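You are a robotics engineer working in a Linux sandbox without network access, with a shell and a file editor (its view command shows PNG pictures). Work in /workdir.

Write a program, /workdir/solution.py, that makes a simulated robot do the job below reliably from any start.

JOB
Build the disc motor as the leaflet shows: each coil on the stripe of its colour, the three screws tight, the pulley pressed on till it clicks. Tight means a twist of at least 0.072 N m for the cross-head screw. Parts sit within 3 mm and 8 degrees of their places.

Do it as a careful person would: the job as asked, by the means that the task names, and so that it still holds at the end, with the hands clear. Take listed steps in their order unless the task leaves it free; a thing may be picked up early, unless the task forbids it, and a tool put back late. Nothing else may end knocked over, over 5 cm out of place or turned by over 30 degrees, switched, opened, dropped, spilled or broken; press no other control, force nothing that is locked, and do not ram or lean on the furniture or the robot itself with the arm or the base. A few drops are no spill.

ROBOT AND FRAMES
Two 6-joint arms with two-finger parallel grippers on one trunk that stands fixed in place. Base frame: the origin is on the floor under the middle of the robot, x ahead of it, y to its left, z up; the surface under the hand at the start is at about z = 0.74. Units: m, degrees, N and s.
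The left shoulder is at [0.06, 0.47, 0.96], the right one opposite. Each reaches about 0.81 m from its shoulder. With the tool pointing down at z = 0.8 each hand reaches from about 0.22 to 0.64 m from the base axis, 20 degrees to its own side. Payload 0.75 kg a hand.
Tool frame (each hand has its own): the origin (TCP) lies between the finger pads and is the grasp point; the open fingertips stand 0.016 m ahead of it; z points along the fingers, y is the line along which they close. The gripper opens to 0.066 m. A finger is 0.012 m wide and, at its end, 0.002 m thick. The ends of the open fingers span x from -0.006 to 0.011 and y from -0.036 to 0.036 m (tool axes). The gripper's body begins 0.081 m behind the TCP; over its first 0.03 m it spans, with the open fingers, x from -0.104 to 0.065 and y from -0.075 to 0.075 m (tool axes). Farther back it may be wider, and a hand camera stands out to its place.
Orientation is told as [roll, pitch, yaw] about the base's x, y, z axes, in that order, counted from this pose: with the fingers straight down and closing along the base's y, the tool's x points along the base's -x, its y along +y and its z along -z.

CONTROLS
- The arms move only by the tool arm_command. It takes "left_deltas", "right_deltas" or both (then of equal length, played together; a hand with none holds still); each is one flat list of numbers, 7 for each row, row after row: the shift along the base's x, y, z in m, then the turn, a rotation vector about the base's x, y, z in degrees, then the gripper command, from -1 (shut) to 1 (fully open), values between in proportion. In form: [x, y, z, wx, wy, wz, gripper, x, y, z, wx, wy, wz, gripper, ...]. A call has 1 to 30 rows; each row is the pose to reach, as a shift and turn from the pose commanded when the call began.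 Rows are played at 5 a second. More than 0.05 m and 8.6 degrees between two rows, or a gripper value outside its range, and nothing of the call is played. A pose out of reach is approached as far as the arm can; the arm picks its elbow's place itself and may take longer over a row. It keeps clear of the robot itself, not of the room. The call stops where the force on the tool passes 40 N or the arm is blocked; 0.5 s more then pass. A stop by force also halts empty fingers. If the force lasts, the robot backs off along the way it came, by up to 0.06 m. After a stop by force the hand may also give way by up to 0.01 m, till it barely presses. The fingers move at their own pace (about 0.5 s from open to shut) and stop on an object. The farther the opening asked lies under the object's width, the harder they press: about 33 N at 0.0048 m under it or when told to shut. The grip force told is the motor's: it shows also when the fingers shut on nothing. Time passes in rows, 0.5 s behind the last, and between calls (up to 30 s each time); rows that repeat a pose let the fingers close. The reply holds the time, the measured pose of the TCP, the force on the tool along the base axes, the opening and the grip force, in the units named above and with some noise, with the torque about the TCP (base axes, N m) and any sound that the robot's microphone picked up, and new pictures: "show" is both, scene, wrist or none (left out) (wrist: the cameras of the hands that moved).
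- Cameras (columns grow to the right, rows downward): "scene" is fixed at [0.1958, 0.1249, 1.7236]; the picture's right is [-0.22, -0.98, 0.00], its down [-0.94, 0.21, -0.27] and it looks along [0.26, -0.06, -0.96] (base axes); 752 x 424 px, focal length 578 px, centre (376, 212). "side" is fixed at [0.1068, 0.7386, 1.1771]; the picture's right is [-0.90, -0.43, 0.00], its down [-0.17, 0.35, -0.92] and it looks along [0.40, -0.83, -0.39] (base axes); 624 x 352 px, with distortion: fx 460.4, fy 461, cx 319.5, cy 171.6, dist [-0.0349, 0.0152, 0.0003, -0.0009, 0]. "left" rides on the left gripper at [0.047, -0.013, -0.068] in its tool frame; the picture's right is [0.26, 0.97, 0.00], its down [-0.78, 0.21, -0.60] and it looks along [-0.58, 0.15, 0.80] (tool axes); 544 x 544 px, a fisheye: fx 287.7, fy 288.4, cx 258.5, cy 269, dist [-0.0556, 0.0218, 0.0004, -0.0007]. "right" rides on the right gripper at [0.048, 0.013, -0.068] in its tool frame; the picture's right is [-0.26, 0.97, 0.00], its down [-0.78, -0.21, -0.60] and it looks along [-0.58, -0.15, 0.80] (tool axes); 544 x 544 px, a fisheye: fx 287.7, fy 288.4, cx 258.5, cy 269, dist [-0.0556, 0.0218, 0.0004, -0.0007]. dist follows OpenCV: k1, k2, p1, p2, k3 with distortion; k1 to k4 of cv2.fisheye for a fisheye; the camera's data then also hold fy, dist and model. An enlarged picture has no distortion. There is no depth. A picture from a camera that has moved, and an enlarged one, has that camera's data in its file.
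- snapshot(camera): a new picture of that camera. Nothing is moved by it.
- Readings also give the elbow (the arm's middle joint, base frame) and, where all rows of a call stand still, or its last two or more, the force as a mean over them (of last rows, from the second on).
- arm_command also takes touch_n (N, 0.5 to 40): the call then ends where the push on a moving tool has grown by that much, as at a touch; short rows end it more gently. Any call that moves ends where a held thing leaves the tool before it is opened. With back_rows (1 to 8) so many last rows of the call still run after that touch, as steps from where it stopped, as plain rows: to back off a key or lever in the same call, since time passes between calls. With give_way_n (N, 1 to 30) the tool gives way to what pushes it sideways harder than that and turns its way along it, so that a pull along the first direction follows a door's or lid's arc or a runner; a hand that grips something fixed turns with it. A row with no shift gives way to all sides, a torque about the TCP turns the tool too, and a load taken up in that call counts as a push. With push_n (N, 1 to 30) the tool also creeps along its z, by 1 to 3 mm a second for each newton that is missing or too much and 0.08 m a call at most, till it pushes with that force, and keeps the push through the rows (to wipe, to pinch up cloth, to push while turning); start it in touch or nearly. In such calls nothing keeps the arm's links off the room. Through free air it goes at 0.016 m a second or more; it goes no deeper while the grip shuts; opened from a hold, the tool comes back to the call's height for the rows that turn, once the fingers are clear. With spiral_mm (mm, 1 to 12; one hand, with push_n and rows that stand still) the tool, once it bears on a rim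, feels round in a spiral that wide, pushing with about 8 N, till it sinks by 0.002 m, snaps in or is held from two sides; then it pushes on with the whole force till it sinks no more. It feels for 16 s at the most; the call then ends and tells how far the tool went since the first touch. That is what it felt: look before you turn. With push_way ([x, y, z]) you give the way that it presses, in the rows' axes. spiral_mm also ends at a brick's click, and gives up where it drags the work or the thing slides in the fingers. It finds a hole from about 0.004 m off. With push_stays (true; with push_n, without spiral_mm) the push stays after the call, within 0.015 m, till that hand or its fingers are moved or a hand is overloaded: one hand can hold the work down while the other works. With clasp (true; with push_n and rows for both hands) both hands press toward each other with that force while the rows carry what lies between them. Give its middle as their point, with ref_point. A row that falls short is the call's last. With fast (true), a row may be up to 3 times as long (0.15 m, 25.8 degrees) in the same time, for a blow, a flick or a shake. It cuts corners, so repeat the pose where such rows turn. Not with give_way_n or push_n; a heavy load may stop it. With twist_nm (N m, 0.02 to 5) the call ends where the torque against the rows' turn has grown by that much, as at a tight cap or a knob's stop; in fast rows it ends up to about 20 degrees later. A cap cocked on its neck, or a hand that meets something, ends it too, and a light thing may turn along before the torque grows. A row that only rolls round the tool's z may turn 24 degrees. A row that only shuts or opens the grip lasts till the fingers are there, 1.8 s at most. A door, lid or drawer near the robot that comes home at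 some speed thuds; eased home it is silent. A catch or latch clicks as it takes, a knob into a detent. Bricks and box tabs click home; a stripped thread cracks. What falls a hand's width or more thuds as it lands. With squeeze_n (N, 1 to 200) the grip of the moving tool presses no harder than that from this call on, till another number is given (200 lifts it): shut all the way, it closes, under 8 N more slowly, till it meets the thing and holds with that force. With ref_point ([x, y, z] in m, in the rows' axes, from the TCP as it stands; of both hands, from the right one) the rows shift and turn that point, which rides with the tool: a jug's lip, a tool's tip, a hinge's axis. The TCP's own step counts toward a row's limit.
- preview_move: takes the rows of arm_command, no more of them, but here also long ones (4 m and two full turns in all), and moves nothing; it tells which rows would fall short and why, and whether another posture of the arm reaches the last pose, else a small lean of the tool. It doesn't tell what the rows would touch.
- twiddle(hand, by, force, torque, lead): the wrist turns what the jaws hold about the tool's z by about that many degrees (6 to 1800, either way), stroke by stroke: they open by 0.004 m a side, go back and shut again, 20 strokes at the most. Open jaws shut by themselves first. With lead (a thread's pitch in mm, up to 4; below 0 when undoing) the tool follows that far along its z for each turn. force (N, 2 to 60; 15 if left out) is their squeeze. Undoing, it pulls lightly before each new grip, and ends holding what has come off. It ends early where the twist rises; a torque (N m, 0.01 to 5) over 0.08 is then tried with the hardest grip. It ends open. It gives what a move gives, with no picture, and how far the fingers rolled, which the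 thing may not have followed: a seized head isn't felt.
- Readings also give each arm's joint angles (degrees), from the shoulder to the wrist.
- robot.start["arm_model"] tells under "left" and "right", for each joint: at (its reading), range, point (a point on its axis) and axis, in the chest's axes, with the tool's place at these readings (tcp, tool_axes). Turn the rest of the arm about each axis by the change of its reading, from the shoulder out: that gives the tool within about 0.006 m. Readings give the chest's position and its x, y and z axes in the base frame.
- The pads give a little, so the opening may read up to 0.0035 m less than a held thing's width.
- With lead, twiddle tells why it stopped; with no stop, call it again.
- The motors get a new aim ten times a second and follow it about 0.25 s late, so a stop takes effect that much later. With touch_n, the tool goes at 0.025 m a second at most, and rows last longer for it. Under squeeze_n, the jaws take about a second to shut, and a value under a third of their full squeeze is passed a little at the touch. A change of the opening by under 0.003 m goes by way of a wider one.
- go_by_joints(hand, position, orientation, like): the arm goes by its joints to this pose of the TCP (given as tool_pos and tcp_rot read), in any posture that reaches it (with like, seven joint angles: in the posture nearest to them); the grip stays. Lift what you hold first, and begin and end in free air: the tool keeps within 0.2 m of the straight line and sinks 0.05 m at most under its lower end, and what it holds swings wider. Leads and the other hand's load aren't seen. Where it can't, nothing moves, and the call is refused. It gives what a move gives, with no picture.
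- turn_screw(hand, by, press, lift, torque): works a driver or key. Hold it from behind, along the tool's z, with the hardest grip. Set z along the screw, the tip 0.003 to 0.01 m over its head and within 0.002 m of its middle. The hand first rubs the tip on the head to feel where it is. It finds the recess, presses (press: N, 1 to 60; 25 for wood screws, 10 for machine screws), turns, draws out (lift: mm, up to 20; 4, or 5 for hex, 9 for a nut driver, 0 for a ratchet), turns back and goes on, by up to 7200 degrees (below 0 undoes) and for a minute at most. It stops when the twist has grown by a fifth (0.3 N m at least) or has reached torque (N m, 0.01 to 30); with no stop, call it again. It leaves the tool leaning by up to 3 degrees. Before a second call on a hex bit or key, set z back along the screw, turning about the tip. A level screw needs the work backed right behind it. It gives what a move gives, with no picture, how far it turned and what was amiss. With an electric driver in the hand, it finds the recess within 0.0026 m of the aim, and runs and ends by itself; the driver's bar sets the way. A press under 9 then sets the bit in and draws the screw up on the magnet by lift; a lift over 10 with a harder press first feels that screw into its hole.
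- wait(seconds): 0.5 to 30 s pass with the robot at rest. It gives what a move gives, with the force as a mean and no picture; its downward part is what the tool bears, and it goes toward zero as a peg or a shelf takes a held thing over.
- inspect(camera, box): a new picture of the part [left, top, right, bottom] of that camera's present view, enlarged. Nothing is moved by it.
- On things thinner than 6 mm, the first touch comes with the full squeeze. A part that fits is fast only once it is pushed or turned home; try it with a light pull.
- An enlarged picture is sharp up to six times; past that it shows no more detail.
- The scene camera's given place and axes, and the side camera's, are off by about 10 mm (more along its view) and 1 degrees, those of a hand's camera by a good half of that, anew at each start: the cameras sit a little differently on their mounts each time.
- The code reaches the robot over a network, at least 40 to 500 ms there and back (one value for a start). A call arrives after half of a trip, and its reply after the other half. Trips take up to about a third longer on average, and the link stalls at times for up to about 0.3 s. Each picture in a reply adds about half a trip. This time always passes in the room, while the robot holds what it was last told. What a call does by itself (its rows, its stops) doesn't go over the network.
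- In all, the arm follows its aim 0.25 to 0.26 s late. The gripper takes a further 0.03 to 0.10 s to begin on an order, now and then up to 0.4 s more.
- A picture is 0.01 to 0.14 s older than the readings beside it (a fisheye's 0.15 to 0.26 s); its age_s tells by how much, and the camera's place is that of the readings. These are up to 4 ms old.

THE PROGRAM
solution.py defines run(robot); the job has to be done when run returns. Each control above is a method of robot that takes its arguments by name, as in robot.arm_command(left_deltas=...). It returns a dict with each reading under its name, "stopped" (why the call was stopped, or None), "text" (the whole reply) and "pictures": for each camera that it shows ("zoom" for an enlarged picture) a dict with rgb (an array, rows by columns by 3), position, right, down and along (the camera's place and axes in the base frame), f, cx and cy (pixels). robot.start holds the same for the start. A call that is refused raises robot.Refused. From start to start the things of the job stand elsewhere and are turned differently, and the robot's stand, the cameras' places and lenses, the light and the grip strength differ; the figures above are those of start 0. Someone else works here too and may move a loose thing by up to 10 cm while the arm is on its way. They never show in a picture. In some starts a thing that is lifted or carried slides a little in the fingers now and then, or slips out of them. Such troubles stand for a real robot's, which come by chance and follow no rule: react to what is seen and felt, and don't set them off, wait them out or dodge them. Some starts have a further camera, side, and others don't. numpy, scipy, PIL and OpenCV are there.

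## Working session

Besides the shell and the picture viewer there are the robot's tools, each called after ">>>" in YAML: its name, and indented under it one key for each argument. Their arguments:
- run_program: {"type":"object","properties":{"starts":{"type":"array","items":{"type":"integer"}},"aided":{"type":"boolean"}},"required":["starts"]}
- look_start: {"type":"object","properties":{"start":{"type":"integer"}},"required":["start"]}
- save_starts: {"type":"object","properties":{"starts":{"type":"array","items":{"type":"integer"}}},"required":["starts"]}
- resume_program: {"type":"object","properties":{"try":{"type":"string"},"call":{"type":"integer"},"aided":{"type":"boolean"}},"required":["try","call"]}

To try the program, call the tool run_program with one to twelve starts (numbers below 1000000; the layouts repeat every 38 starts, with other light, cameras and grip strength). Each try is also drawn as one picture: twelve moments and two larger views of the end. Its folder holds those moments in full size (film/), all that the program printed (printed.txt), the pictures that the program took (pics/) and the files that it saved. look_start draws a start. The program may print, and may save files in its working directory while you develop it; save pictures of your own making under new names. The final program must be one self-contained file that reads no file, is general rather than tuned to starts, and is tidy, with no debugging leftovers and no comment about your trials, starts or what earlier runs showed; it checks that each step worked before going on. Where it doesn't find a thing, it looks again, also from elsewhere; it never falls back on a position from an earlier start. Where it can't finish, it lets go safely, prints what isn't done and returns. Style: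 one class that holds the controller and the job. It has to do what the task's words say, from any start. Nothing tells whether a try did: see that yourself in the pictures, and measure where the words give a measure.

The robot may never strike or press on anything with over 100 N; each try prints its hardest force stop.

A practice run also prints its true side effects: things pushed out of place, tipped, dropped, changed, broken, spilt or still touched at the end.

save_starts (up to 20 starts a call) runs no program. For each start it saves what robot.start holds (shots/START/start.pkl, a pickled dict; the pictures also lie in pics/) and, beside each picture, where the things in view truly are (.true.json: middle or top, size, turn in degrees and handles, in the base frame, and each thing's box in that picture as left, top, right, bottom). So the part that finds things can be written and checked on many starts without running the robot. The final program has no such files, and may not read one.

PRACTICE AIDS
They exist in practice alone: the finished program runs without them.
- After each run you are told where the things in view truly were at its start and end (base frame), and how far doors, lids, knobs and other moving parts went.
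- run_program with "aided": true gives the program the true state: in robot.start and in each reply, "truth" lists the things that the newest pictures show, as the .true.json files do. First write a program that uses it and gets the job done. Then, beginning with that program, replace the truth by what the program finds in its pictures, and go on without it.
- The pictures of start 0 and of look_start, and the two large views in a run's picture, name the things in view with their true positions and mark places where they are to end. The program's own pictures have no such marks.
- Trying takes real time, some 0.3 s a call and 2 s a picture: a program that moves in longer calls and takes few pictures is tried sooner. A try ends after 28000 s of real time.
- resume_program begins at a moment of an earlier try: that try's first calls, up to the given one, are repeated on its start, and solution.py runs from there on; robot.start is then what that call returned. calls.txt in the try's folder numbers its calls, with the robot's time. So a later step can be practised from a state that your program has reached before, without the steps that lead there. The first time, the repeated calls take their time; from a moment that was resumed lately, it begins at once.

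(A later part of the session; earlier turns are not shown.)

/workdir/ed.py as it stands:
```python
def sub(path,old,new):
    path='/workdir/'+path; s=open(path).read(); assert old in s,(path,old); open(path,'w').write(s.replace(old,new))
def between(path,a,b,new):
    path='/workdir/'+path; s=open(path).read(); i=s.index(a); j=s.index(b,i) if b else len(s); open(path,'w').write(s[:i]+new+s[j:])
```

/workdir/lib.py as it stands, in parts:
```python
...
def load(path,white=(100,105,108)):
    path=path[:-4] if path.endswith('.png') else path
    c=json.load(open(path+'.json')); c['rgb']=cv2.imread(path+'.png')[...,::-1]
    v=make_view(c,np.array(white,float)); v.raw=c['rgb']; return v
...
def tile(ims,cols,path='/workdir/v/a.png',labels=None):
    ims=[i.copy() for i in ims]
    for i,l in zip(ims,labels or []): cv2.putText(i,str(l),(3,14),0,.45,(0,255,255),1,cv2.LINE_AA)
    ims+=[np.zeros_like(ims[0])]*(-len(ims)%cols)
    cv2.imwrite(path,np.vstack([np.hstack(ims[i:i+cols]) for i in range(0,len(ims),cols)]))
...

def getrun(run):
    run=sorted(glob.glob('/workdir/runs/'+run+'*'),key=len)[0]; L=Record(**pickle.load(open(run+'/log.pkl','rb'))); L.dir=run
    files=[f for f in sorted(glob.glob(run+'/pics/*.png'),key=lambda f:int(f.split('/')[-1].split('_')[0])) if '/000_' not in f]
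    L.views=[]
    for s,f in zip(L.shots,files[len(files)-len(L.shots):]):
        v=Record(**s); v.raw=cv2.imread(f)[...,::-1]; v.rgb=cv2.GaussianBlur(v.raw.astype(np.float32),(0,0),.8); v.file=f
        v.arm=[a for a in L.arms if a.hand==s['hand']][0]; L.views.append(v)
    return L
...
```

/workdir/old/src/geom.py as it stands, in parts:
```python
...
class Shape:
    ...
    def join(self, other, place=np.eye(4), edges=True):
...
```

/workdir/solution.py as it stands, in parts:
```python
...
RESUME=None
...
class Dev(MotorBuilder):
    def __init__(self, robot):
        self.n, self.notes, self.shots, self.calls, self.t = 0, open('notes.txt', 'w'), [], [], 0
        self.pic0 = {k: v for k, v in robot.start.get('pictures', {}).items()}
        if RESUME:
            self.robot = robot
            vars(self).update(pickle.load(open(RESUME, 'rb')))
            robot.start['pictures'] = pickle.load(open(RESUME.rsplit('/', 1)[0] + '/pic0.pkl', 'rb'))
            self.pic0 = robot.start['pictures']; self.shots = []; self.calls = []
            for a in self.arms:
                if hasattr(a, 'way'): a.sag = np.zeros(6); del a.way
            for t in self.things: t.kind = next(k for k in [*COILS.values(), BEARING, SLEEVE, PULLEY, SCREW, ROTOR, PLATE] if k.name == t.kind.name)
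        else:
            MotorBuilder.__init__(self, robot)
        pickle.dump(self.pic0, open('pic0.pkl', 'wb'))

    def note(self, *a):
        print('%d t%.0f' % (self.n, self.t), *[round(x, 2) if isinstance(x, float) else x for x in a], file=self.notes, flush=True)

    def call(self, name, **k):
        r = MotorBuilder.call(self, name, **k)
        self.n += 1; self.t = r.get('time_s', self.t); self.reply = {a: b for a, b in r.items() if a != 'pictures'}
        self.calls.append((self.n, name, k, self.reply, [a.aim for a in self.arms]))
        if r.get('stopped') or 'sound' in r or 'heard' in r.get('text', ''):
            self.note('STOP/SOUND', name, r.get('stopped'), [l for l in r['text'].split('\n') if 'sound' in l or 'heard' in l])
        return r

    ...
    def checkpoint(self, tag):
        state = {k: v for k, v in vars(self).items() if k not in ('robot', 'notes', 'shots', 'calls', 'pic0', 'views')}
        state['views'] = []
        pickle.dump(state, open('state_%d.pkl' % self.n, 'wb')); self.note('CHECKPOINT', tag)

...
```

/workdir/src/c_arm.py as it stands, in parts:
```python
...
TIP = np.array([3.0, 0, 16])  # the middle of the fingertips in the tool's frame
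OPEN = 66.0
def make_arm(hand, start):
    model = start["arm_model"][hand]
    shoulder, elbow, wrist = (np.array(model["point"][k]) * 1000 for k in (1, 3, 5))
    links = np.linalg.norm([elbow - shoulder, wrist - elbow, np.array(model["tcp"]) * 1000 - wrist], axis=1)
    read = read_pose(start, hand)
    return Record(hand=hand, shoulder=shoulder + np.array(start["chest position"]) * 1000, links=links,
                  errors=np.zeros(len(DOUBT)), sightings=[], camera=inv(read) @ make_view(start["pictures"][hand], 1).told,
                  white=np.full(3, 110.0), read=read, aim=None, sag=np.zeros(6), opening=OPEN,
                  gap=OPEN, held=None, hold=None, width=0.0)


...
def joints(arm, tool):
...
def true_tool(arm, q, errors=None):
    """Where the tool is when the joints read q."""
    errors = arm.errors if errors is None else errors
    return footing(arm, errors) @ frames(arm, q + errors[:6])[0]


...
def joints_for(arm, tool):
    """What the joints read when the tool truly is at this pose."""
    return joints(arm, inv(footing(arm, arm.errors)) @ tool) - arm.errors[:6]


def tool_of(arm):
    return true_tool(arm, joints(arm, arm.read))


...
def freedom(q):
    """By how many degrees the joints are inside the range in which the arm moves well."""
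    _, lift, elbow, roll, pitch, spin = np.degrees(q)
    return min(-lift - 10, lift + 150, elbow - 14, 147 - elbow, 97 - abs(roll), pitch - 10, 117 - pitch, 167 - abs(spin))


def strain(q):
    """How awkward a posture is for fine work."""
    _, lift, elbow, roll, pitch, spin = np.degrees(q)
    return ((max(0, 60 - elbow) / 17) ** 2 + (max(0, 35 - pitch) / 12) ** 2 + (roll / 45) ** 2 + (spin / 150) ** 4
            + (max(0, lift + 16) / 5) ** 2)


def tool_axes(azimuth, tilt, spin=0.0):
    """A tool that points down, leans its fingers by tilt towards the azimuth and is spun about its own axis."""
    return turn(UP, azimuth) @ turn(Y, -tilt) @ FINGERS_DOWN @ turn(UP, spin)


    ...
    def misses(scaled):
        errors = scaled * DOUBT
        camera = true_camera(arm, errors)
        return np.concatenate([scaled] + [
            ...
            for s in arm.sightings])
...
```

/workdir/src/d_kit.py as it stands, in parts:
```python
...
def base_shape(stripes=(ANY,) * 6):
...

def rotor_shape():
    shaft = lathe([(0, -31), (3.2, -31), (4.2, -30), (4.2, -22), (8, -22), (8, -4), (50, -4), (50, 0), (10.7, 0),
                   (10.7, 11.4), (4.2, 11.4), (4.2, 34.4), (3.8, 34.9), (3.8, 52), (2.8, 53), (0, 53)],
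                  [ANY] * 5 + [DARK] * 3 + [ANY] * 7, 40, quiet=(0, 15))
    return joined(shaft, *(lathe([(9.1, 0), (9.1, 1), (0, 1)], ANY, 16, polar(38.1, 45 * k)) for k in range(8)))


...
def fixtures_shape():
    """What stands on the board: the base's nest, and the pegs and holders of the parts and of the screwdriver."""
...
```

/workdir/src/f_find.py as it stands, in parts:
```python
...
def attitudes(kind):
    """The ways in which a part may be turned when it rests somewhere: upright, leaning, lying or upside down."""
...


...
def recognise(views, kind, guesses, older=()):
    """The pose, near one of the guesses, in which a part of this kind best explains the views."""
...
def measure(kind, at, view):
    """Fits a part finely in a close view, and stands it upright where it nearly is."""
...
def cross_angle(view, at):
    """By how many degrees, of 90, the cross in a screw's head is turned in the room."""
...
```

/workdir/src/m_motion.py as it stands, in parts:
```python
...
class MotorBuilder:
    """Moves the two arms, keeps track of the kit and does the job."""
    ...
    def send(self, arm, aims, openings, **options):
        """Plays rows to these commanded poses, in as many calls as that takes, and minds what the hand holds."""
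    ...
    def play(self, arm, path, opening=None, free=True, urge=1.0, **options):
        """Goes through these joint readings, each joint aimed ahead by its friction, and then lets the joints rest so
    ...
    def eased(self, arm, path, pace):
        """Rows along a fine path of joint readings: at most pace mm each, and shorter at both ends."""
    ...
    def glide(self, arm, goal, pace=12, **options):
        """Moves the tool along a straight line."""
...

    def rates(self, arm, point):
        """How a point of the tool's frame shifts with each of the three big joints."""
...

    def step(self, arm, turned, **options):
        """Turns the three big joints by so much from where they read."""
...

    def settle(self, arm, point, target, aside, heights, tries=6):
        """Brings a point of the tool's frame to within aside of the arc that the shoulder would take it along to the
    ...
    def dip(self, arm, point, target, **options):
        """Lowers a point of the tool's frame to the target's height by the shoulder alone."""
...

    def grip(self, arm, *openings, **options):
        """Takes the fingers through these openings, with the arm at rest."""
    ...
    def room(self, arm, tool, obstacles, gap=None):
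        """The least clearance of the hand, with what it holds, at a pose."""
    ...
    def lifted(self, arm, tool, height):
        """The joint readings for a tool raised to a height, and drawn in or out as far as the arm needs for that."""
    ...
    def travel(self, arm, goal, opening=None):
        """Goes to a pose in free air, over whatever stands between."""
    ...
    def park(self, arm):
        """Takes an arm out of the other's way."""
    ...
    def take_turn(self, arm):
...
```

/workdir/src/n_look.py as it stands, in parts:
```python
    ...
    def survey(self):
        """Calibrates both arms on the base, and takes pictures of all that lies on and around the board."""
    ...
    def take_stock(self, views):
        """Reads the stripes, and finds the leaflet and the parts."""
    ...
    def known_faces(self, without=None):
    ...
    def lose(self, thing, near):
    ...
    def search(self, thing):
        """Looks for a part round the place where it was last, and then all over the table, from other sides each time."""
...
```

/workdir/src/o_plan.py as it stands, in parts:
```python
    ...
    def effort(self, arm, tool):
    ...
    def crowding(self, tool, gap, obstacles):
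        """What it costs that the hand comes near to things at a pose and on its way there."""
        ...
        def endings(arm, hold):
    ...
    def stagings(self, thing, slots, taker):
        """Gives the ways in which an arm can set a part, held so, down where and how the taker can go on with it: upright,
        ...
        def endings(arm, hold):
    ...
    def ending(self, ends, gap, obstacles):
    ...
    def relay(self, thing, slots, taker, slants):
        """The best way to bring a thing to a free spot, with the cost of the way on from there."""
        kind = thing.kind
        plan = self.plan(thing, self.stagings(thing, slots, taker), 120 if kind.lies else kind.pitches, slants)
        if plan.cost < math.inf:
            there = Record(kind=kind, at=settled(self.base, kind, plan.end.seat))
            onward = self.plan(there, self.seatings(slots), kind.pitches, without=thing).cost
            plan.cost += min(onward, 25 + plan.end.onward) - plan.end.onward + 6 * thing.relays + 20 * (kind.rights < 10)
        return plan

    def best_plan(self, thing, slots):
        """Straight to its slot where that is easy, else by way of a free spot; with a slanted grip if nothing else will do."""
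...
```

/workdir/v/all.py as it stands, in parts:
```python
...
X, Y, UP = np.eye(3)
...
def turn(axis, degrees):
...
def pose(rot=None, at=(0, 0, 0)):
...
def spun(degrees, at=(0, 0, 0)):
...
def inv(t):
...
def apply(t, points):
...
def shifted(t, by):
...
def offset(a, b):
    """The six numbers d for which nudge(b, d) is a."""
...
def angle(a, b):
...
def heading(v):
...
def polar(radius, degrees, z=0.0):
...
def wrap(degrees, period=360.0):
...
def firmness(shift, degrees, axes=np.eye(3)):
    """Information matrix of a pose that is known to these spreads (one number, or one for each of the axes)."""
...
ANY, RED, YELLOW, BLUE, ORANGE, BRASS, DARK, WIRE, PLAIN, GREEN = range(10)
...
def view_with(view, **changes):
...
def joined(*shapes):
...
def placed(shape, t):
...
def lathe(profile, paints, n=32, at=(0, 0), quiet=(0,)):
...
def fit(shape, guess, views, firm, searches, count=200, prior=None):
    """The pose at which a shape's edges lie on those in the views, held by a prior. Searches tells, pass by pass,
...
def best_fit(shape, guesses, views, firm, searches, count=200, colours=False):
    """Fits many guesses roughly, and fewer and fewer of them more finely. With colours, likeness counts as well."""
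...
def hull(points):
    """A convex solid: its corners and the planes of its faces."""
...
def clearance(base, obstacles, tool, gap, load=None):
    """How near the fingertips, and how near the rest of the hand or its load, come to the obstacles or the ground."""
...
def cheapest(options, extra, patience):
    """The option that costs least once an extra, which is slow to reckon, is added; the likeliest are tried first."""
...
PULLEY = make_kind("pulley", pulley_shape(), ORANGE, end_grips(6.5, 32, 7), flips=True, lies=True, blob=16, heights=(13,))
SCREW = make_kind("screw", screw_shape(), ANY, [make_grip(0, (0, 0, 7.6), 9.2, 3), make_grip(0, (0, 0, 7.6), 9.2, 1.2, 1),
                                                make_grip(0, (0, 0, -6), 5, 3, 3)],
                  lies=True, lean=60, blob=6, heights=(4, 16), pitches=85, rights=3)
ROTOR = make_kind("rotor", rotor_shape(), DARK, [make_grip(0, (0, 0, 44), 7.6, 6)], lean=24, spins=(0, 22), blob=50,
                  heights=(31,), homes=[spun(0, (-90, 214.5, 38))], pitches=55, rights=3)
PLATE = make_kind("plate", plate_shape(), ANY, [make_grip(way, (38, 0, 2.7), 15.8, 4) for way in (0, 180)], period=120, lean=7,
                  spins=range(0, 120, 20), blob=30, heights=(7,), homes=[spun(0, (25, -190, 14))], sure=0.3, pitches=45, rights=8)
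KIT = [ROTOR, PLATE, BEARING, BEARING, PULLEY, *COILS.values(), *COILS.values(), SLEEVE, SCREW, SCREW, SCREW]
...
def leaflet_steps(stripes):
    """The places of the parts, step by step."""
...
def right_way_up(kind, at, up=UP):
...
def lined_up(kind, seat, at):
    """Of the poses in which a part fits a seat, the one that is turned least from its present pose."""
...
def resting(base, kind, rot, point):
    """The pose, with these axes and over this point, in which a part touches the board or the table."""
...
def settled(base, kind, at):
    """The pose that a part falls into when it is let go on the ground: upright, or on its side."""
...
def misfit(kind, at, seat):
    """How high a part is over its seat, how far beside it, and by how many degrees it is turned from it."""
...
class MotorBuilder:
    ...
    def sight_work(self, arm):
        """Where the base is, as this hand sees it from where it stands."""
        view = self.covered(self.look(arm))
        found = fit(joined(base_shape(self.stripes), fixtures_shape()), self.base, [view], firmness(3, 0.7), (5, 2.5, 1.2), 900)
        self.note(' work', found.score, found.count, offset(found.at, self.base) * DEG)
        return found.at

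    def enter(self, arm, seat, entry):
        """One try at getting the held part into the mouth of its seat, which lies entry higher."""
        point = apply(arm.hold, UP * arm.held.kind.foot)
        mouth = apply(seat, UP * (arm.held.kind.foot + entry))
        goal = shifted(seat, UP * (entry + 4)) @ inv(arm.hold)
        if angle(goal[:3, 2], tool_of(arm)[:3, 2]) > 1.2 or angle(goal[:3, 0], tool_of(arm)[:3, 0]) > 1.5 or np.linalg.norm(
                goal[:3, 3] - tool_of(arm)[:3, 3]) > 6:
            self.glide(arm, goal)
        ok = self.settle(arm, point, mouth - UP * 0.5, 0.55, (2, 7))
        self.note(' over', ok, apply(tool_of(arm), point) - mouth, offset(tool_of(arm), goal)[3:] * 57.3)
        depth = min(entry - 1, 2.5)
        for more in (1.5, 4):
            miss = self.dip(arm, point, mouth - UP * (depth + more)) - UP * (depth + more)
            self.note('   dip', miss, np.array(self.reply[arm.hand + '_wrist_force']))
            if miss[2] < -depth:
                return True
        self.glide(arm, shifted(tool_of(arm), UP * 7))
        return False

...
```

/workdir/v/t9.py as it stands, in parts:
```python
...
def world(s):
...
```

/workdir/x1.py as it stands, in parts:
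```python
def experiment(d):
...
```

```bash
cd /workdir && python3 - <<'EOF'
exec(open('/workdir/ed.py').read())
sub('src/o_plan.py',"- plan.end.onward + 6 * thing.relays","- plan.end.onward + 2 + 6 * thing.relays")
sub('src/d_kit.py','''def rotor_shape():''','''def head_shape():
    return lathe([(0, 5.9), (4.68, 5.9), (4.68, 8.3), (4.43, 9.4), (3.79, 10), (3.02, 10), (0, 7)], ANY, 24, quiet=(0, 2, 3, 6))


def rotor_shape():''')
EOF
cat > src/p_take.py <<'EOF'
    # ------------------------------------------------------------------------------------------------ taking

    def examine(self, arm, thing):
        """Where a loose part is, as the hand sees it from close by; None if it isn't near where it was."""
        kind, before = thing.kind, thing.at
        view = self.look(arm, before[:3, 3], kind.radius + 16)
        view = view_with(view, screens=np.r_[view.screens, self.known_faces(thing)])
        guesses = [before @ spun(spin) for spin in kind.spins]
        if before[2, 3] < resting(self.base, kind, before[:3, :3], before[:3, 3])[2, 3] + 4:
            guesses += [resting(self.base, kind, rot, before[:3, 3]) for rot in attitudes(kind)]
        found = recognise([view], kind, guesses, thing.views)
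        self.note('examine', kind.name, arm.hand, found.score, found.count, (found.at - before)[:3, 3], found.at[:3, 2])
        if found.score < kind.sure:
            return None
        thing.views = thing.views[-4:] + [view]
        return lined_up(kind, right_way_up(kind, measure(kind, found.at, view), before[:3, 2]), before)

    def widest(self, arm, tool, obstacles, least):
        """The widest opening, of at least so much, for which there is room at a pose."""
        return next((gap for gap in (OPEN, 52, 40) if gap > least and self.room(arm, tool, obstacles, gap) > 5), least)

    def take(self, plan):
        """Picks a part up as planned, unless it turns out to lie otherwise; tells whether it did."""
        arm, thing, kind = plan.arm, plan.thing, plan.thing.kind
        nearest = apply(inv(plan.take.tool) @ thing.at, kind.hull.corners)[:, 2].min()
        over = plan.take.tool @ pose(None, -UP * np.clip(TIP[2] - nearest + 18, 28, 42))
        self.take_turn(arm)
        self.travel(arm, over, self.widest(arm, over, self.obstacles([thing]), plan.take.opening))
        seen = self.examine(arm, thing)
        if seen is None:
            self.misses.append(thing.at)
            self.lose(thing, thing.at)
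            return False
        tool, change = seen @ inv(thing.at) @ plan.take.tool, offset(seen, thing.at)
        rest = resting(self.base, kind, seen[:3, :3], seen[:3, 3])
        thing.at = rest if rest[2, 3] > seen[2, 3] - 3 else seen
        if np.linalg.norm(change[:3]) > 10 or np.linalg.norm(change[3:]) > 0.15 or freedom(joints_for(arm, tool)) < -3:
            return False
        point = TIP - UP * plan.grip.depth
        self.glide(arm, shifted(tool, UP * 0.5), opening=plan.take.opening)
        self.settle(arm, point, apply(tool, point), 1.0 if kind is SCREW else 1.5, (-1.6, 1.2), 4)
        self.note(' at grip', (apply(tool_of(arm), point) - apply(tool, point)), offset(tool_of(arm), tool)[3:] * 57.3)
        self.grip(arm, plan.grip.width + 3, 0, squeeze_n=200)
        arm.held, arm.hold = thing, shifted(plan.hold, (inv(tool_of(arm)) @ tool)[:3, 3] * (1, 0, 1))
        self.glide(arm, true_tool(arm, self.lifted(arm, tool_of(arm), tool[2, 3] + 30)))
        self.note(' gap', arm.gap, plan.grip.width)
        return True

    def sight_hold(self, arm, around=None):
        """Measures how the hand holds its part, in a close view that it gives back. Faces around it may hide some of it."""
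        kind = arm.held.kind
        close = self.look(arm, apply(tool_of(arm), arm.hold[:3, 3]), kind.radius + 6)
        view = close if around is None else view_with(close, screens=np.r_[close.screens, around])
        pivot = pose(None, TIP - UP * 3)
        near = [(0, 0, 0), (4, 0, 1.5), (-4, 0, 1.5), (4, 0, -1.5), (-4, 0, -1.5), (12, 0, 0), (-12, 0, 0)]
        for moves in (near, list(product((0, -15, 15, -35, 35, -60, 60), (0, -4, 4), (0, -5, 5, 10)))):
            guesses = [view.tool @ pivot @ pose(turn(Y, pitch), (x, 0, z)) @ inv(pivot) @ arm.hold for pitch, x, z in moves]
            firm = firmness((2, 0.7, 2), np.array((2, 4, 2)) * (1 if moves is near else 2.5), view.tool[:3, :3])
            found = best_fit(kind.shape, guesses, [view], firm, (3, 1.6, 0.9) if moves is near else (4, 3, 2, 1.4, 0.9), 400)
            self.note(' hold', found.score, found.count, offset(inv(view.tool) @ found.at, arm.hold) * DEG)
            if found.score > 0.5:
                break
        if found.score > 0.3:
            arm.hold = inv(view.tool) @ found.at
        return close

EOF
cat > src/q_put.py <<'EOF'
    # ------------------------------------------------------------------------------------------------ putting

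    def frame(self):
        """What the hand takes its bearings from: the base, with the plate once that is on."""
        plate = [placed(PLATE.shape, spun(0, UP * 60)) for thing in self.things if thing.fitted and thing.kind is PLATE]
        return joined(base_shape(self.stripes), *plate)

    def fitted_faces(self, base, without=None):
        """The faces of the other parts that are in, when the base is seen at this pose."""
        faces = [apply(t.at, t.kind.shape.faces) for t in self.things if t.fitted and t is not without and t.kind is not PLATE]
        return apply(base @ inv(self.base), np.concatenate([np.zeros((0, 3, 3))] + faces))

    def covered(self, view, base):
        """The view with the parts that are in, and the one in the hand, among what hides the frame in it."""
        held = [apply(view.tool @ view.arm.hold, view.arm.held.kind.shape.faces)] if view.arm.held else []
        return view_with(view, screens=np.concatenate([view.screens, self.fitted_faces(base)] + held))

    def sight_work(self, arm, *close):
        """Where the base is, as this hand sees it from where it stands."""
        view = self.look(arm)
        rough = fit(joined(self.frame(), fixtures_shape()), self.base, [self.covered(view, self.base)], firmness(3, 0.7), (5, 2.5), 900)
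        found = fit(self.frame(), rough.at, [self.covered(v, rough.at) for v in (view, *close)], firmness(1, 0.3), (2, 1.1), 700)
        self.note(' work', rough.score, found.score, found.count, offset(found.at, self.base) * DEG, offset(found.at, rough.at)[:3])
        return found.at

    def enter(self, arm, seat, entry):
        """One try at getting the held part into the mouth of its seat, which lies entry higher; tells how deep it got."""
        kind = arm.held.kind
        point, mouth = apply(arm.hold, UP * kind.foot), apply(seat, UP * (kind.foot + entry))
        goal = shifted(seat, UP * (entry + 4)) @ inv(arm.hold)
        off = offset(goal, tool_of(arm))
        if np.linalg.norm(off[:3]) > 6 or np.linalg.norm(off[3:]) * kind.radius > 0.6:
            self.glide(arm, goal)
        good = self.settle(arm, point, mouth - UP * 0.5, 0.55, (2, 7))
        self.note(' over', good, apply(tool_of(arm), point) - mouth, offset(tool_of(arm), goal)[3:] * 57.3)
        for aim in (4, 6.5):
            miss = self.dip(arm, point, mouth - UP * aim) - UP * aim
            self.note('   dip', miss, np.array(self.reply[arm.hand + '_wrist_force']))
            if -miss[2] > min(2.5, entry / 2):
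                break
        return -miss[2]

    def lower(self, arm, seat, until):
        """Takes the held part down along its seat's axis till it is so high over it, or goes no further."""
        point, foot = apply(arm.hold, UP * arm.held.kind.foot), apply(seat, UP * arm.held.kind.foot)
        height, stalls = apply(tool_of(arm), point)[2] - foot[2], 0
        while height > until and stalls < 2:
            target = foot + UP * max(until - 2 - 2 * stalls, height - 6)
            self.step(arm, np.linalg.solve(self.rates(arm, point), target - apply(tool_of(arm), point)), free=False)
            before, height = height, apply(tool_of(arm), point)[2] - foot[2]
            stalls += before - height < 1
            self.note('   low', apply(tool_of(arm), point) - foot, np.array(self.reply[arm.hand + '_wrist_force']))

    def release(self, arm):
        """Eases off, lets go of the part, and draws the hand back."""
        thing, gap = arm.held, arm.gap
        self.step(arm, np.zeros(3), free=False)
        arm.held = None
        self.grip(arm, gap + 3.5, gap + 7)
        back = tool_of(arm) @ pose(None, -UP * 35)
        self.glide(arm, back, 18)
        self.grip(arm, self.widest(arm, back, self.obstacles([thing]), gap + 7))

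    def insert(self, arm, end):
        """Brings the held part into its slot, measuring anew for each try; gives the base's pose if it went in."""
        slot, kind = end.slot, arm.held.kind
        self.travel(arm, shifted(end.seat, UP * (slot.entry + slot.hover)) @ inv(arm.hold))
        for peck in range(14):
            base = self.sight_work(arm, self.sight_hold(arm))
            seat = lined_up(kind, base @ slot.seat, tool_of(arm) @ arm.hold)
            depth = self.enter(arm, shifted(seat, polar(0.9 * (peck > 2), 137.5 * peck)), slot.entry)
            if slot.entry <= 5 and (depth > 0.3 * slot.entry or peck > 2):
                return base
            if depth > 2.5:
                self.lower(arm, seat, slot.until)
                self.sight_hold(arm, np.r_[apply(base, self.frame().faces), self.fitted_faces(base)])
                height, aside, turned = misfit(kind, tool_of(arm) @ arm.hold, seat)
                self.note(' in', height, aside, turned)
                if height < slot.entry - 2.5 and aside < 4 and turned < 12:
                    return base
            self.glide(arm, shifted(tool_of(arm), UP * (slot.entry + 7 - misfit(kind, tool_of(arm) @ arm.hold, seat)[0])))
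        return None

    def sight_slot(self, arm, slot, base, height):
        """Looks closely at a part that is up to some height over its slot; gives the base's pose and the part's fit."""
        kind, seat = slot.kind, base @ slot.seat
        view = self.look(arm, seat[:3, 3] + UP * min(kind.top, 8), kind.radius + 16)
        covered = self.covered(view, base)
        covered.screens = np.r_[covered.screens, apply(seat, kind.shape.faces)[:0 if kind is PLATE else None]]
        base = fit(self.frame(), base, [covered], firmness(1.5, 0.2), (2.5, 1.4, 0.8), 500).at
        seat = base @ slot.seat
        frame = base_shape() if kind is PLATE else self.frame()
        view.screens = np.r_[view.screens, apply(base, frame.faces), self.fitted_faces(base, slot.thing)]
        guesses = [shifted(seat, UP * h) @ spun(spin) for h in np.arange(0, height + 1, 1.5)
                   for spin in ((0, 15, 30) if kind is ROTOR else (0,))]
        firm = firmness((0.3, 0.3, 1), 1) if kind is SCREW else firmness((1, 1, 1.5), (3, 3, 5))
        shape = head_shape() if kind is SCREW else kind.shape
        found = best_fit(shape, guesses, [view], firm, (1.5, 1, 0.6) if kind is SCREW else (2.5, 1.5, 0.9), 300)
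        found.view = view
        self.note(' slot', found.score, found.count, np.array(misfit(kind, found.at, seat)), offset(base, self.base)[:3])
        return base, found

    def check(self, arm, thing, slot, base):
        """Sees whether a part that was let go in its slot sits right, and takes note of where it is."""
        base, found = self.sight_slot(arm, slot, base, slot.entry + 1)
        height, aside, turned = misfit(thing.kind, found.at, base @ slot.seat)
        thing.at = self.base @ inv(base) @ found.at
        if found.score < 0.3:
            self.lose(thing, thing.at)
        elif height < {SCREW.name: 7.5, PULLEY.name: 13}.get(thing.kind.name, 1.8) and aside < 2.2 and turned < 6:
            slot.thing, thing.fitted = thing, True

    def set_down(self, arm, end):
        thing = arm.held
        self.travel(arm, shifted(end.tool, UP * 14))
        self.glide(arm, shifted(end.tool, -UP * 2.5), 7, free=False)
        thing.at, thing.relays, thing.views = settled(self.base, thing.kind, end.seat), thing.relays + 1, []
        self.release(arm)

    def put_aside(self, arm):
        """Sets the held part down on a free spot, or else back where it came from."""
        thing = arm.held
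        slots = [slot for step in self.steps for slot in step if slot.kind is thing.kind]
        end = self.ending(self.stagings(thing, slots, arm)(arm, arm.hold), arm.gap, self.obstacles([thing]))
        self.set_down(arm, end if end.cost < math.inf else Record(seat=thing.at, tool=shifted(thing.at, UP) @ inv(arm.hold)))

    def deliver(self, plan):
        """Takes the part that has been picked up to the best of the plan's endings for the way in which it is held."""
        arm, thing = plan.arm, plan.thing
        self.sight_hold(arm)
        end = self.ending(plan.endings(arm, arm.hold), arm.gap, self.obstacles([thing]))
        if end.cost == math.inf:
            raise RuntimeError("the %s sits badly in the fingers" % thing.kind.name)
        if end.slot is None:
            return self.set_down(arm, end)
        base = self.insert(arm, end)
        if base is None:
            raise RuntimeError("%s won't go in" % end.slot.name)
        thing.at, thing.views = self.base @ inv(base) @ tool_of(arm) @ arm.hold, []
        self.release(arm)
        self.check(arm, thing, end.slot, base)

EOF
cat > src/r_finish.py <<'EOF'
    # ------------------------------------------------------------------------------------------------ fastening

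    def fan(self, slot):
        """The best arm and range of tool poses for turning a screw by its head. An upright tool only rolls; one that has to
        lean swings round the screw's axis, with the low corner of its fingertips at the head."""
        top, obstacles, fans = apply(self.base, slot.seat[:3, 3] + UP * 5.9), self.obstacles([slot.thing]), []
        for arm, tilt in product(self.arms, (0, 4, 14, 20, 26, 32, 38, 44)):
            way, ways = heading(top - arm.shoulder), np.arange(-150, 151, 10)
            lowest = np.array([8.5 if tilt > 4 else 0, 0, TIP[2]])
            point = lowest + tool_axes(0, tilt).T @ (X * np.interp(tilt, (4, 14, 20), (0, 2.5, 1.3)) + UP * 1.5)

            def tool(turned, at, way=way, tilt=tilt, point=point):
                rot = tool_axes(way + turned, tilt) if tilt > 4 else tool_axes(way, tilt, -turned)
                return pose(rot, at + UP * (1.5 if tilt else 1.8) - rot @ point)

            def cost(turned):
                low = tool(turned, top + UP * 2)
                q = joints_for(arm, low)
                usable = freedom(q) > 2 and strain(q) < 9 and clearance(self.base, obstacles, low, 20)[1] > 4
                return strain(np.r_[q[:5], 0]) if usable else math.inf
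            costs = np.array([cost(turned) for turned in ways])
            fans += [Record(arm=arm, rolls=tilt <= 4, tool=tool, point=point, start=ways[j], sweep=ways[j] - ways[i], tilt=tilt,
                            cost=300 / (ways[j] - ways[i] - 20) + costs[i:j + 1].max() + tilt / 20 + 2 * (tilt > 4))
                     for i in range(len(ways)) for j in range(i + 4, len(ways))]
        best = min(fans, key=lambda fan: fan.cost)
        if best.cost == math.inf:
            raise RuntimeError("%s is out of reach" % slot.name)
        self.note('fan', best.arm.hand, best.tilt, best.start, best.sweep, best.cost)
        return best

    def stroke(self, fan, at, start, end, opening, **options):
        """Turns the hand about a screw's axis, from one of the fan's angles to another."""
        arm = fan.arm
        path = [joints_for(arm, fan.tool(turned, at)) for turned in np.linspace(start, end, 2 + int(abs(end - start) / 23.4))]
        if fan.rolls:
            path = [np.r_[joints(arm, arm.read)[:5], q[5]] for q in path[1:]]
        else:
            path = self.eased(arm, [joints_for(arm, fan.tool(turned, at)) for turned in np.linspace(start, end, 25)], 38)
        return self.play(arm, path, opening, free=False, **options)

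    def tighten(self, slot):
        """Runs a screw down with the fingers, stroke by stroke, till their hardest grip slips on it and it stays put."""
        fan = self.fan(slot)
        arm, thing, gap = fan.arm, slot.thing, 19
        self.take_turn(arm)
        self.travel(arm, fan.tool(fan.start, apply(self.base, slot.seat[:3, 3] + UP * 24)), gap)
        base, height, cross, firm, proofs, turned = self.sight_work(arm), 7.0, 0.0, False, [], fan.start
        for count in range(30 + 2 * 2700 // int(fan.sweep)):
            base, found = self.sight_slot(arm, slot, base, height + 1)
            if found.score < 0.3:
                raise RuntimeError("%s can't be made out" % slot.name)
            height, before, cross = misfit(SCREW, found.at, base @ slot.seat)[0], cross, cross_angle(found.view, found.at)
            thing.at = shifted(self.base @ slot.seat, UP * max(height, 0))
            stayed = firm and height < 1.2 and abs(wrap(cross - before, 90)) < 9
            proofs = proofs + [twist] if stayed else []
            self.note('screw', count, height, cross, stayed, np.array(proofs))
            if len(proofs) >= 5 or len(proofs) >= 2 and max(proofs) >= 0.08:
                slot.fast = True
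                break
            at = found.at[:3, 3] + UP * (5.9 - np.clip(height - 0.3, 0, 0.8))
            goal = fan.tool(fan.start, at)
            if np.linalg.norm(offset(goal, tool_of(arm)) * (1, 1, 1, 150, 150, 150)) > 6:
                self.glide(arm, goal)
            self.settle(arm, fan.point, apply(goal, fan.point), 1.0, (-1.0, 0.8), 3)
            self.note(' at head', apply(tool_of(arm), fan.point) - apply(goal, fan.point))
            last = height < 0.9
            sweep = min(fan.sweep, 300 if not last else 50 if proofs or fan.sweep < 120 else 130)
            reply = self.stroke(fan, at, fan.start, fan.start - sweep, 0, squeeze_n=200 if last else 15)
            twist = np.dot(reply[arm.hand + "_wrist_torque"], UP) * self.TWIST
            firm = last and arm.gap > 6.5 and not reply["stopped"]
            self.note(' stroke', sweep, arm.gap, reply[arm.hand + '_finger_force'], np.array(reply[arm.hand + '_wrist_torque']), float(np.dot(reply[arm.hand + '_wrist_torque'], tool_of(arm)[:3, 2])), apply(tool_of(arm), fan.point) - apply(goal, fan.point))
            self.stroke(fan, at + UP * 0.7, fan.start - sweep, fan.start, gap)
        self.glide(arm, shifted(tool_of(arm), UP * 25), 18)

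    TWIST = 1

    def press(self, slot):
        """Presses the pulley home with the fingertips, harder and harder till it clicks."""
        thing, gap = slot.thing, 20
        obstacles, options = self.obstacles([thing]), []
        for arm, tilt, spin in product(self.arms, range(0, 45, 5), (0, 30, -30, 90, -90)):
            rot = tool_axes(heading(thing.at[:3, 3] - arm.shoulder), tilt, spin * (tilt == 0))
            point = TIP + X * 5.5 * (tilt > 0)
            tool = pose(rot, apply(thing.at, UP * PULLEY.top) - rot @ point)
            options.append(Record(arm=arm, tool=tool, point=point, cost=self.effort(arm, tool)))
        best = cheapest(options, lambda option: self.crowding(option.tool, gap, obstacles), 20)
        if best.cost == math.inf:
            raise RuntimeError("the pulley is out of reach")
        arm = best.arm
        self.take_turn(arm)
        self.travel(arm, best.tool @ pose(None, -UP * 30), 40)
        base, found = self.sight_slot(arm, slot, self.sight_work(arm), slot.entry)
        top = apply(found.at, UP * PULLEY.top)
        tool = pose(best.tool[:3, :3], top - best.tool[:3, :3] @ best.point)
        self.glide(arm, shifted(tool, UP * 4), opening=gap)
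        self.settle(arm, best.point, top, 1.0, (1, 6), 3)
        start, clicked = arm.aim, False
        for depth in range(10, 70, 6):
            reply = self.send(arm, [shifted(start, -UP * (depth - k)) for k in (3, 0)], [gap] * 2)
            clicked = "click" in reply["text"]
            self.note(' press', depth, apply(tool_of(arm), best.point) - top, np.array(reply[arm.hand + '_wrist_force']), clicked)
            if clicked or reply["stopped"]:
                break
        self.step(arm, np.zeros(3), free=False)
        self.glide(arm, tool @ pose(None, -UP * 30), 18)
        self.grip(arm, 40)
        base, found = self.sight_slot(arm, slot, base, slot.entry)
        thing.at = self.base @ inv(base) @ found.at
        slot.fast = misfit(PULLEY, found.at, base @ slot.seat)[0] < (2.5 if clicked else 0.8)

EOF
cat > src/s_job.py <<'EOF'
    # ------------------------------------------------------------------------------------------------ the job

    def open_points(self, slots):
        return [slot for slot in slots if slot.thing is None or slot.kind in (SCREW, PULLEY) and not slot.fast]

    def advance(self, slots):
        """Does the next thing that a step of the leaflet needs."""
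        for arm in self.arms:
            if arm.held:
                self.put_aside(arm)
        empty = [slot for slot in slots if slot.thing is None]
        if not empty:
            slot = self.open_points(slots)[0]
            return self.tighten(slot) if slot.kind is SCREW else self.press(slot)
        things = [thing for thing in self.things if not thing.fitted and any(slot.kind is thing.kind for slot in empty)]
        plans = [self.best_plan(thing, [slot for slot in empty if slot.kind is thing.kind]) for thing in things if thing.at is not None]
        plan = min(plans + [Record(cost=math.inf)], key=lambda plan: plan.cost)
        missing = [thing for thing in things if thing.at is None]
        if missing and (plan.cost == math.inf or missing[0].last is not None):
            return self.search(missing[0])
        if plan.cost == math.inf:
            self.lose(things[0], things[0].at)
            raise RuntimeError("no grip is found for the %s" % things[0].kind.name)
        self.note('PLAN', plan.thing.kind.name, plan.arm.hand, plan.cost, (inv(self.base) @ plan.thing.at)[:3, 3].round(), 'tilt', int(angle(plan.thing.at[:3, 2], UP)), 'w', plan.grip.width, np.degrees(joints_for(plan.arm, plan.take.tool)).round(), np.degrees(joints_for(plan.arm, plan.end.tool)).round(), plan.end.slot.name if plan.end.slot else (inv(self.base) @ plan.end.seat)[:3, 3].round())
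        if self.take(plan):
            self.deliver(plan)

    def complete(self, slots):
        """Works at a step of the leaflet till it is done, taking setbacks as they come."""
        for _ in range(10 + 6 * len(slots)):
            if not self.open_points(slots):
                return
            try:
                self.advance(slots)
            except (RuntimeError, self.robot.Refused) as setback:
                print("Setback:", setback)
        if self.open_points(slots):
            raise RuntimeError("too many setbacks")

    def withdraw(self):
        for arm in self.arms:
            if arm.held:
                self.put_aside(arm)
            self.park(arm)

    def build(self):
        try:
            self.take_stock(self.survey())
            for slots in self.steps:
                self.complete(slots)
        except (RuntimeError, self.robot.Refused) as failure:
            print("Giving up:", failure)
        self.withdraw()
        left = [slot.name + (" (in, but not fast)" if slot.thing else "") for slots in self.steps for slot in self.open_points(slots)]
        print("Not done: " + ", ".join(left) if left else "The motor is built.")


EOF
cat > src/z_run.py <<'EOF'
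def run(robot):
    MotorBuilder(robot).build()
EOF
cat > dev.py <<'EOF'
import pickle, time, traceback, sys, copy, os
np.set_printoptions(precision=2, suppress=True, linewidth=200)
DEG = np.array([1, 1, 1, 57.296, 57.296, 57.296])
ALLKINDS = {k.name: k for k in KIT}


class Pick(pickle.Pickler):
    def persistent_id(self, o):
        if isinstance(o, Record) and 'grips' in vars(o) and ALLKINDS.get(o.name) is o: return ('kind', o.name)
        if isinstance(o, np.ndarray) and o.ndim == 3 and o.shape[2] == 3 and o.dtype == np.float32 and o.shape[0] > 100:
            return ('rgb', cv2.imencode('.jpg', o.round().astype('u1'), [1, 95])[1].tobytes())


class Unpick(pickle.Unpickler):
    def persistent_load(self, p):
        return ALLKINDS[p[1]] if p[0] == 'kind' else cv2.imdecode(np.frombuffer(p[1], 'u1'), 1).astype(np.float32)


class Dev(MotorBuilder):
    def __init__(self, robot):
        self.n, self.notes, self.shots, self.calls, self.t = 0, open('notes.txt', 'w'), [], [], 0
        self.pic0 = {k: v for k, v in robot.start.get('pictures', {}).items()}
        if RESUME:
            self.robot = robot
            vars(self).update(Unpick(open(RESUME, 'rb')).load())
            robot.start['pictures'] = pickle.load(open(RESUME.rsplit('/', 1)[0] + '/pic0.pkl', 'rb'))
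            self.pic0 = robot.start['pictures']; self.shots = []; self.calls = []
            self.relink()
        else:
            MotorBuilder.__init__(self, robot)
        pickle.dump(self.pic0, open('pic0.pkl', 'wb'))

    def relink(self):
        for old, new in zip(sum(self.steps, []), sum(leaflet_steps(self.stripes), [])):
            vars(old).update({k: v for k, v in vars(new).items() if k not in ('thing', 'fast')})
        fresh = MotorBuilder.__new__(MotorBuilder)
        for k, v in EXTRA.items(): vars(self).setdefault(k, v)

    def note(self, *a):
        print('%d t%.0f' % (self.n, self.t), *[round(float(x), 2) if isinstance(x, (float, np.floating)) else x for x in a], file=self.notes, flush=True)

    def call(self, name, **k):
        try:
            r = MotorBuilder.call(self, name, **k)
        except self.robot.Refused as e:
            self.note('REFUSED', name, e); raise
        self.n += 1; self.t = r.get('time_s', self.t); self.reply = {a: b for a, b in r.items() if a != 'pictures'}
        self.calls.append((self.n, name, k, self.reply, [a.aim for a in self.arms]))
        odd = [l for l in r['text'].split('\n') if any(w in l for w in ('sound', 'hear', 'click', 'thud', 'crack'))]
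        if r.get('stopped') or odd:
            self.note('STOP/SOUND', name, r.get('stopped'), odd)
        return r

    def look(self, arm, *a, **k):
        v = MotorBuilder.look(self, arm, *a, **k)
        v.n = self.n; v.held = arm.held and arm.held.kind.name; v.hold = arm.hold; v.why = sys._getframe(1).f_code.co_name
        self.shots.append({**{k: x for k, x in vars(v).items() if k not in ('rgb', 'arm')}, 'hand': arm.hand}); return v

    def advance(self, slots):
        self.checkpoint()
        try:
            return MotorBuilder.advance(self, slots)
        except Exception as e:
            self.note('SETBACK', repr(e), traceback.format_exc() if not isinstance(e, RuntimeError) else ''); raise
        finally:
            if os.path.exists('/workdir/STOP') or time.time() > self.until: raise KeyError('stopped by hand')

    def checkpoint(self, tag=''):
        state = {k: v for k, v in vars(self).items() if k not in ('robot', 'notes', 'shots', 'calls', 'pic0', 'until')}
        Pick(open('state_%d.pkl' % self.n, 'wb')).dump(state); self.note('CHECKPOINT', tag)

    def dump(self):
        Pick(open('log.pkl', 'wb')).dump(dict(shots=self.shots, calls=self.calls, base=self.base, arms=self.arms, things=self.things, stripes=self.stripes, steps=self.steps))


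EXTRA = {}


def run(robot):
    d = Dev(robot); t0, c0 = time.time(), time.process_time(); d.until = t0 + 1e9
    try:
        experiment(d)
    except Exception:
        traceback.print_exc()
    d.dump(); print('real %.0f cpu %.0f robot %.0f calls %d' % (time.time() - t0, time.process_time() - c0, d.t, d.n))


EOF
cat > xh.py <<'EOF'
def start_of(d):
    p = np.array(d.robot.start['left_tool_pos'])
    return next((int(s) for s in os.listdir('/workdir/shots') if np.abs(np.array(pickle.load(open('/workdir/shots/%s/start.pkl' % s, 'rb'))['left_tool_pos']) - p).max() < 6e-4), -1)


def steps(d, which, minutes=1e5):
    d.until = time.time() + 60 * minutes
    if not RESUME: d.take_stock(d.survey())
    for k in which: d.complete(d.steps[k])
    d.checkpoint('end'); d.withdraw()


EOF
python3 - <<'EOF'
exec(open('/workdir/ed.py').read())
sub('lib.py',"L=Record(**pickle.load(open(run+'/log.pkl','rb')))","L=Record(**Unpick(open(run+'/log.pkl','rb')).load())")
sub('lib.py',"def getrun(run):","""ALLKINDS={k.name:k for k in KIT}
class Unpick(pickle.Unpickler):
    def persistent_load(self,p): return ALLKINDS[p[1]] if p[0]=='kind' else cv2.imdecode(np.frombuffer(p[1],'u1'),1).astype(np.float32)
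def state(run,n):
    run=sorted(glob.glob('/workdir/runs/'+run+'*'),key=len)[0]; d=MotorBuilder.__new__(MotorBuilder); vars(d).update(Unpick(open(run+'/state_%d.pkl'%n,'rb')).load()); d.note=lambda *a:print(*[round(float(x),2) if isinstance(x,(float,np.floating)) else x for x in a]); return d
def getrun(run,only=None):""")
sub('lib.py',"        v=Record(**s); v.raw","        if only and s['n'] not in only: continue\n        v=Record(**s); v.raw")
EOF
cat > sh.py <<'EOF'
exec(open('/workdir/lib.py').read())
ks=set()
for a in sys.argv[4:]: ks|=set(range(int(a.split('-')[0]),int(a.split('-')[-1])+1))
L=getrun(sys.argv[1],ks or None); w=int(sys.argv[3]); V=L.views
tile([cv2.resize(((v.raw[...,::-1]/255.)**.75*255).astype('u1'),(w,w),interpolation=cv2.INTER_AREA) for v in V],int(sys.argv[2]),labels=['%d %s'%(v.n,getattr(v,'why','')) for v in V])
EOF
cat > /tmp/t.py <<'EOF'
src=open('/workdir/v/t9.py').read().split('for s in [int')[0]; exec(src)
MotorBuilder.note=lambda s,*a:print(*a)
for s in (0,1,3,5,9,16,22):
    d=world(s); st=leaflet_steps((BLUE,RED,YELLOW)*2); d.things=[]
    for sl in sum(st[:6],[]):
        sl.thing=Record(kind=sl.kind,at=d.base@sl.seat); d.things.append(sl.thing)
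    print(s,d.base[:2,3]); t0=time.time()
    for sl in st[5]: d.fan(sl)
    print(time.time()-t0)
EOF
python3 /tmp/t.py
```

```text
0 [480. -70.]
fan right 32 50 100 8.992104742315098
fan right 4 150 300 4.808237709020817
fan right 0 150 300 1.0714285714285714
3.2793755531311035
1 [ 480. -170.]
fan right 4 150 300 2.02329558377618
fan right 0 150 300 1.0930250500096799
fan right 0 150 300 1.0714285714285714
4.055444717407227
3 [ 480. -120.]
fan right 4 150 300 4.643199497320453
fan right 4 150 300 1.6795502003881977
fan right 0 150 300 1.0714285714285714
3.6769609451293945
5 [ 530. -120.]
fan right 38 50 100 9.546536412145256
fan right 4 150 300 4.5684759580937
fan right 0 150 300 1.1058015747011487
2.6972696781158447
9 [480.  30.]
fan left 38 40 80 10.547528984615454
fan left 4 150 300 1.3433048648545742
fan right 4 150 300 3.6438036305168247
3.391672372817993
16 [ 430. -170.]
fan right 0 150 300 1.1036955329959544
fan right 0 150 300 1.0714285714285714
fan right 0 150 300 1.0714285714285714
4.293710947036743
22 [ 480. -220.]
fan right 4 150 300 1.3247054868905148
fan right 0 150 300 1.0714285714285714
fan right 0 150 300 1.0714285714285714
4.141843557357788
```

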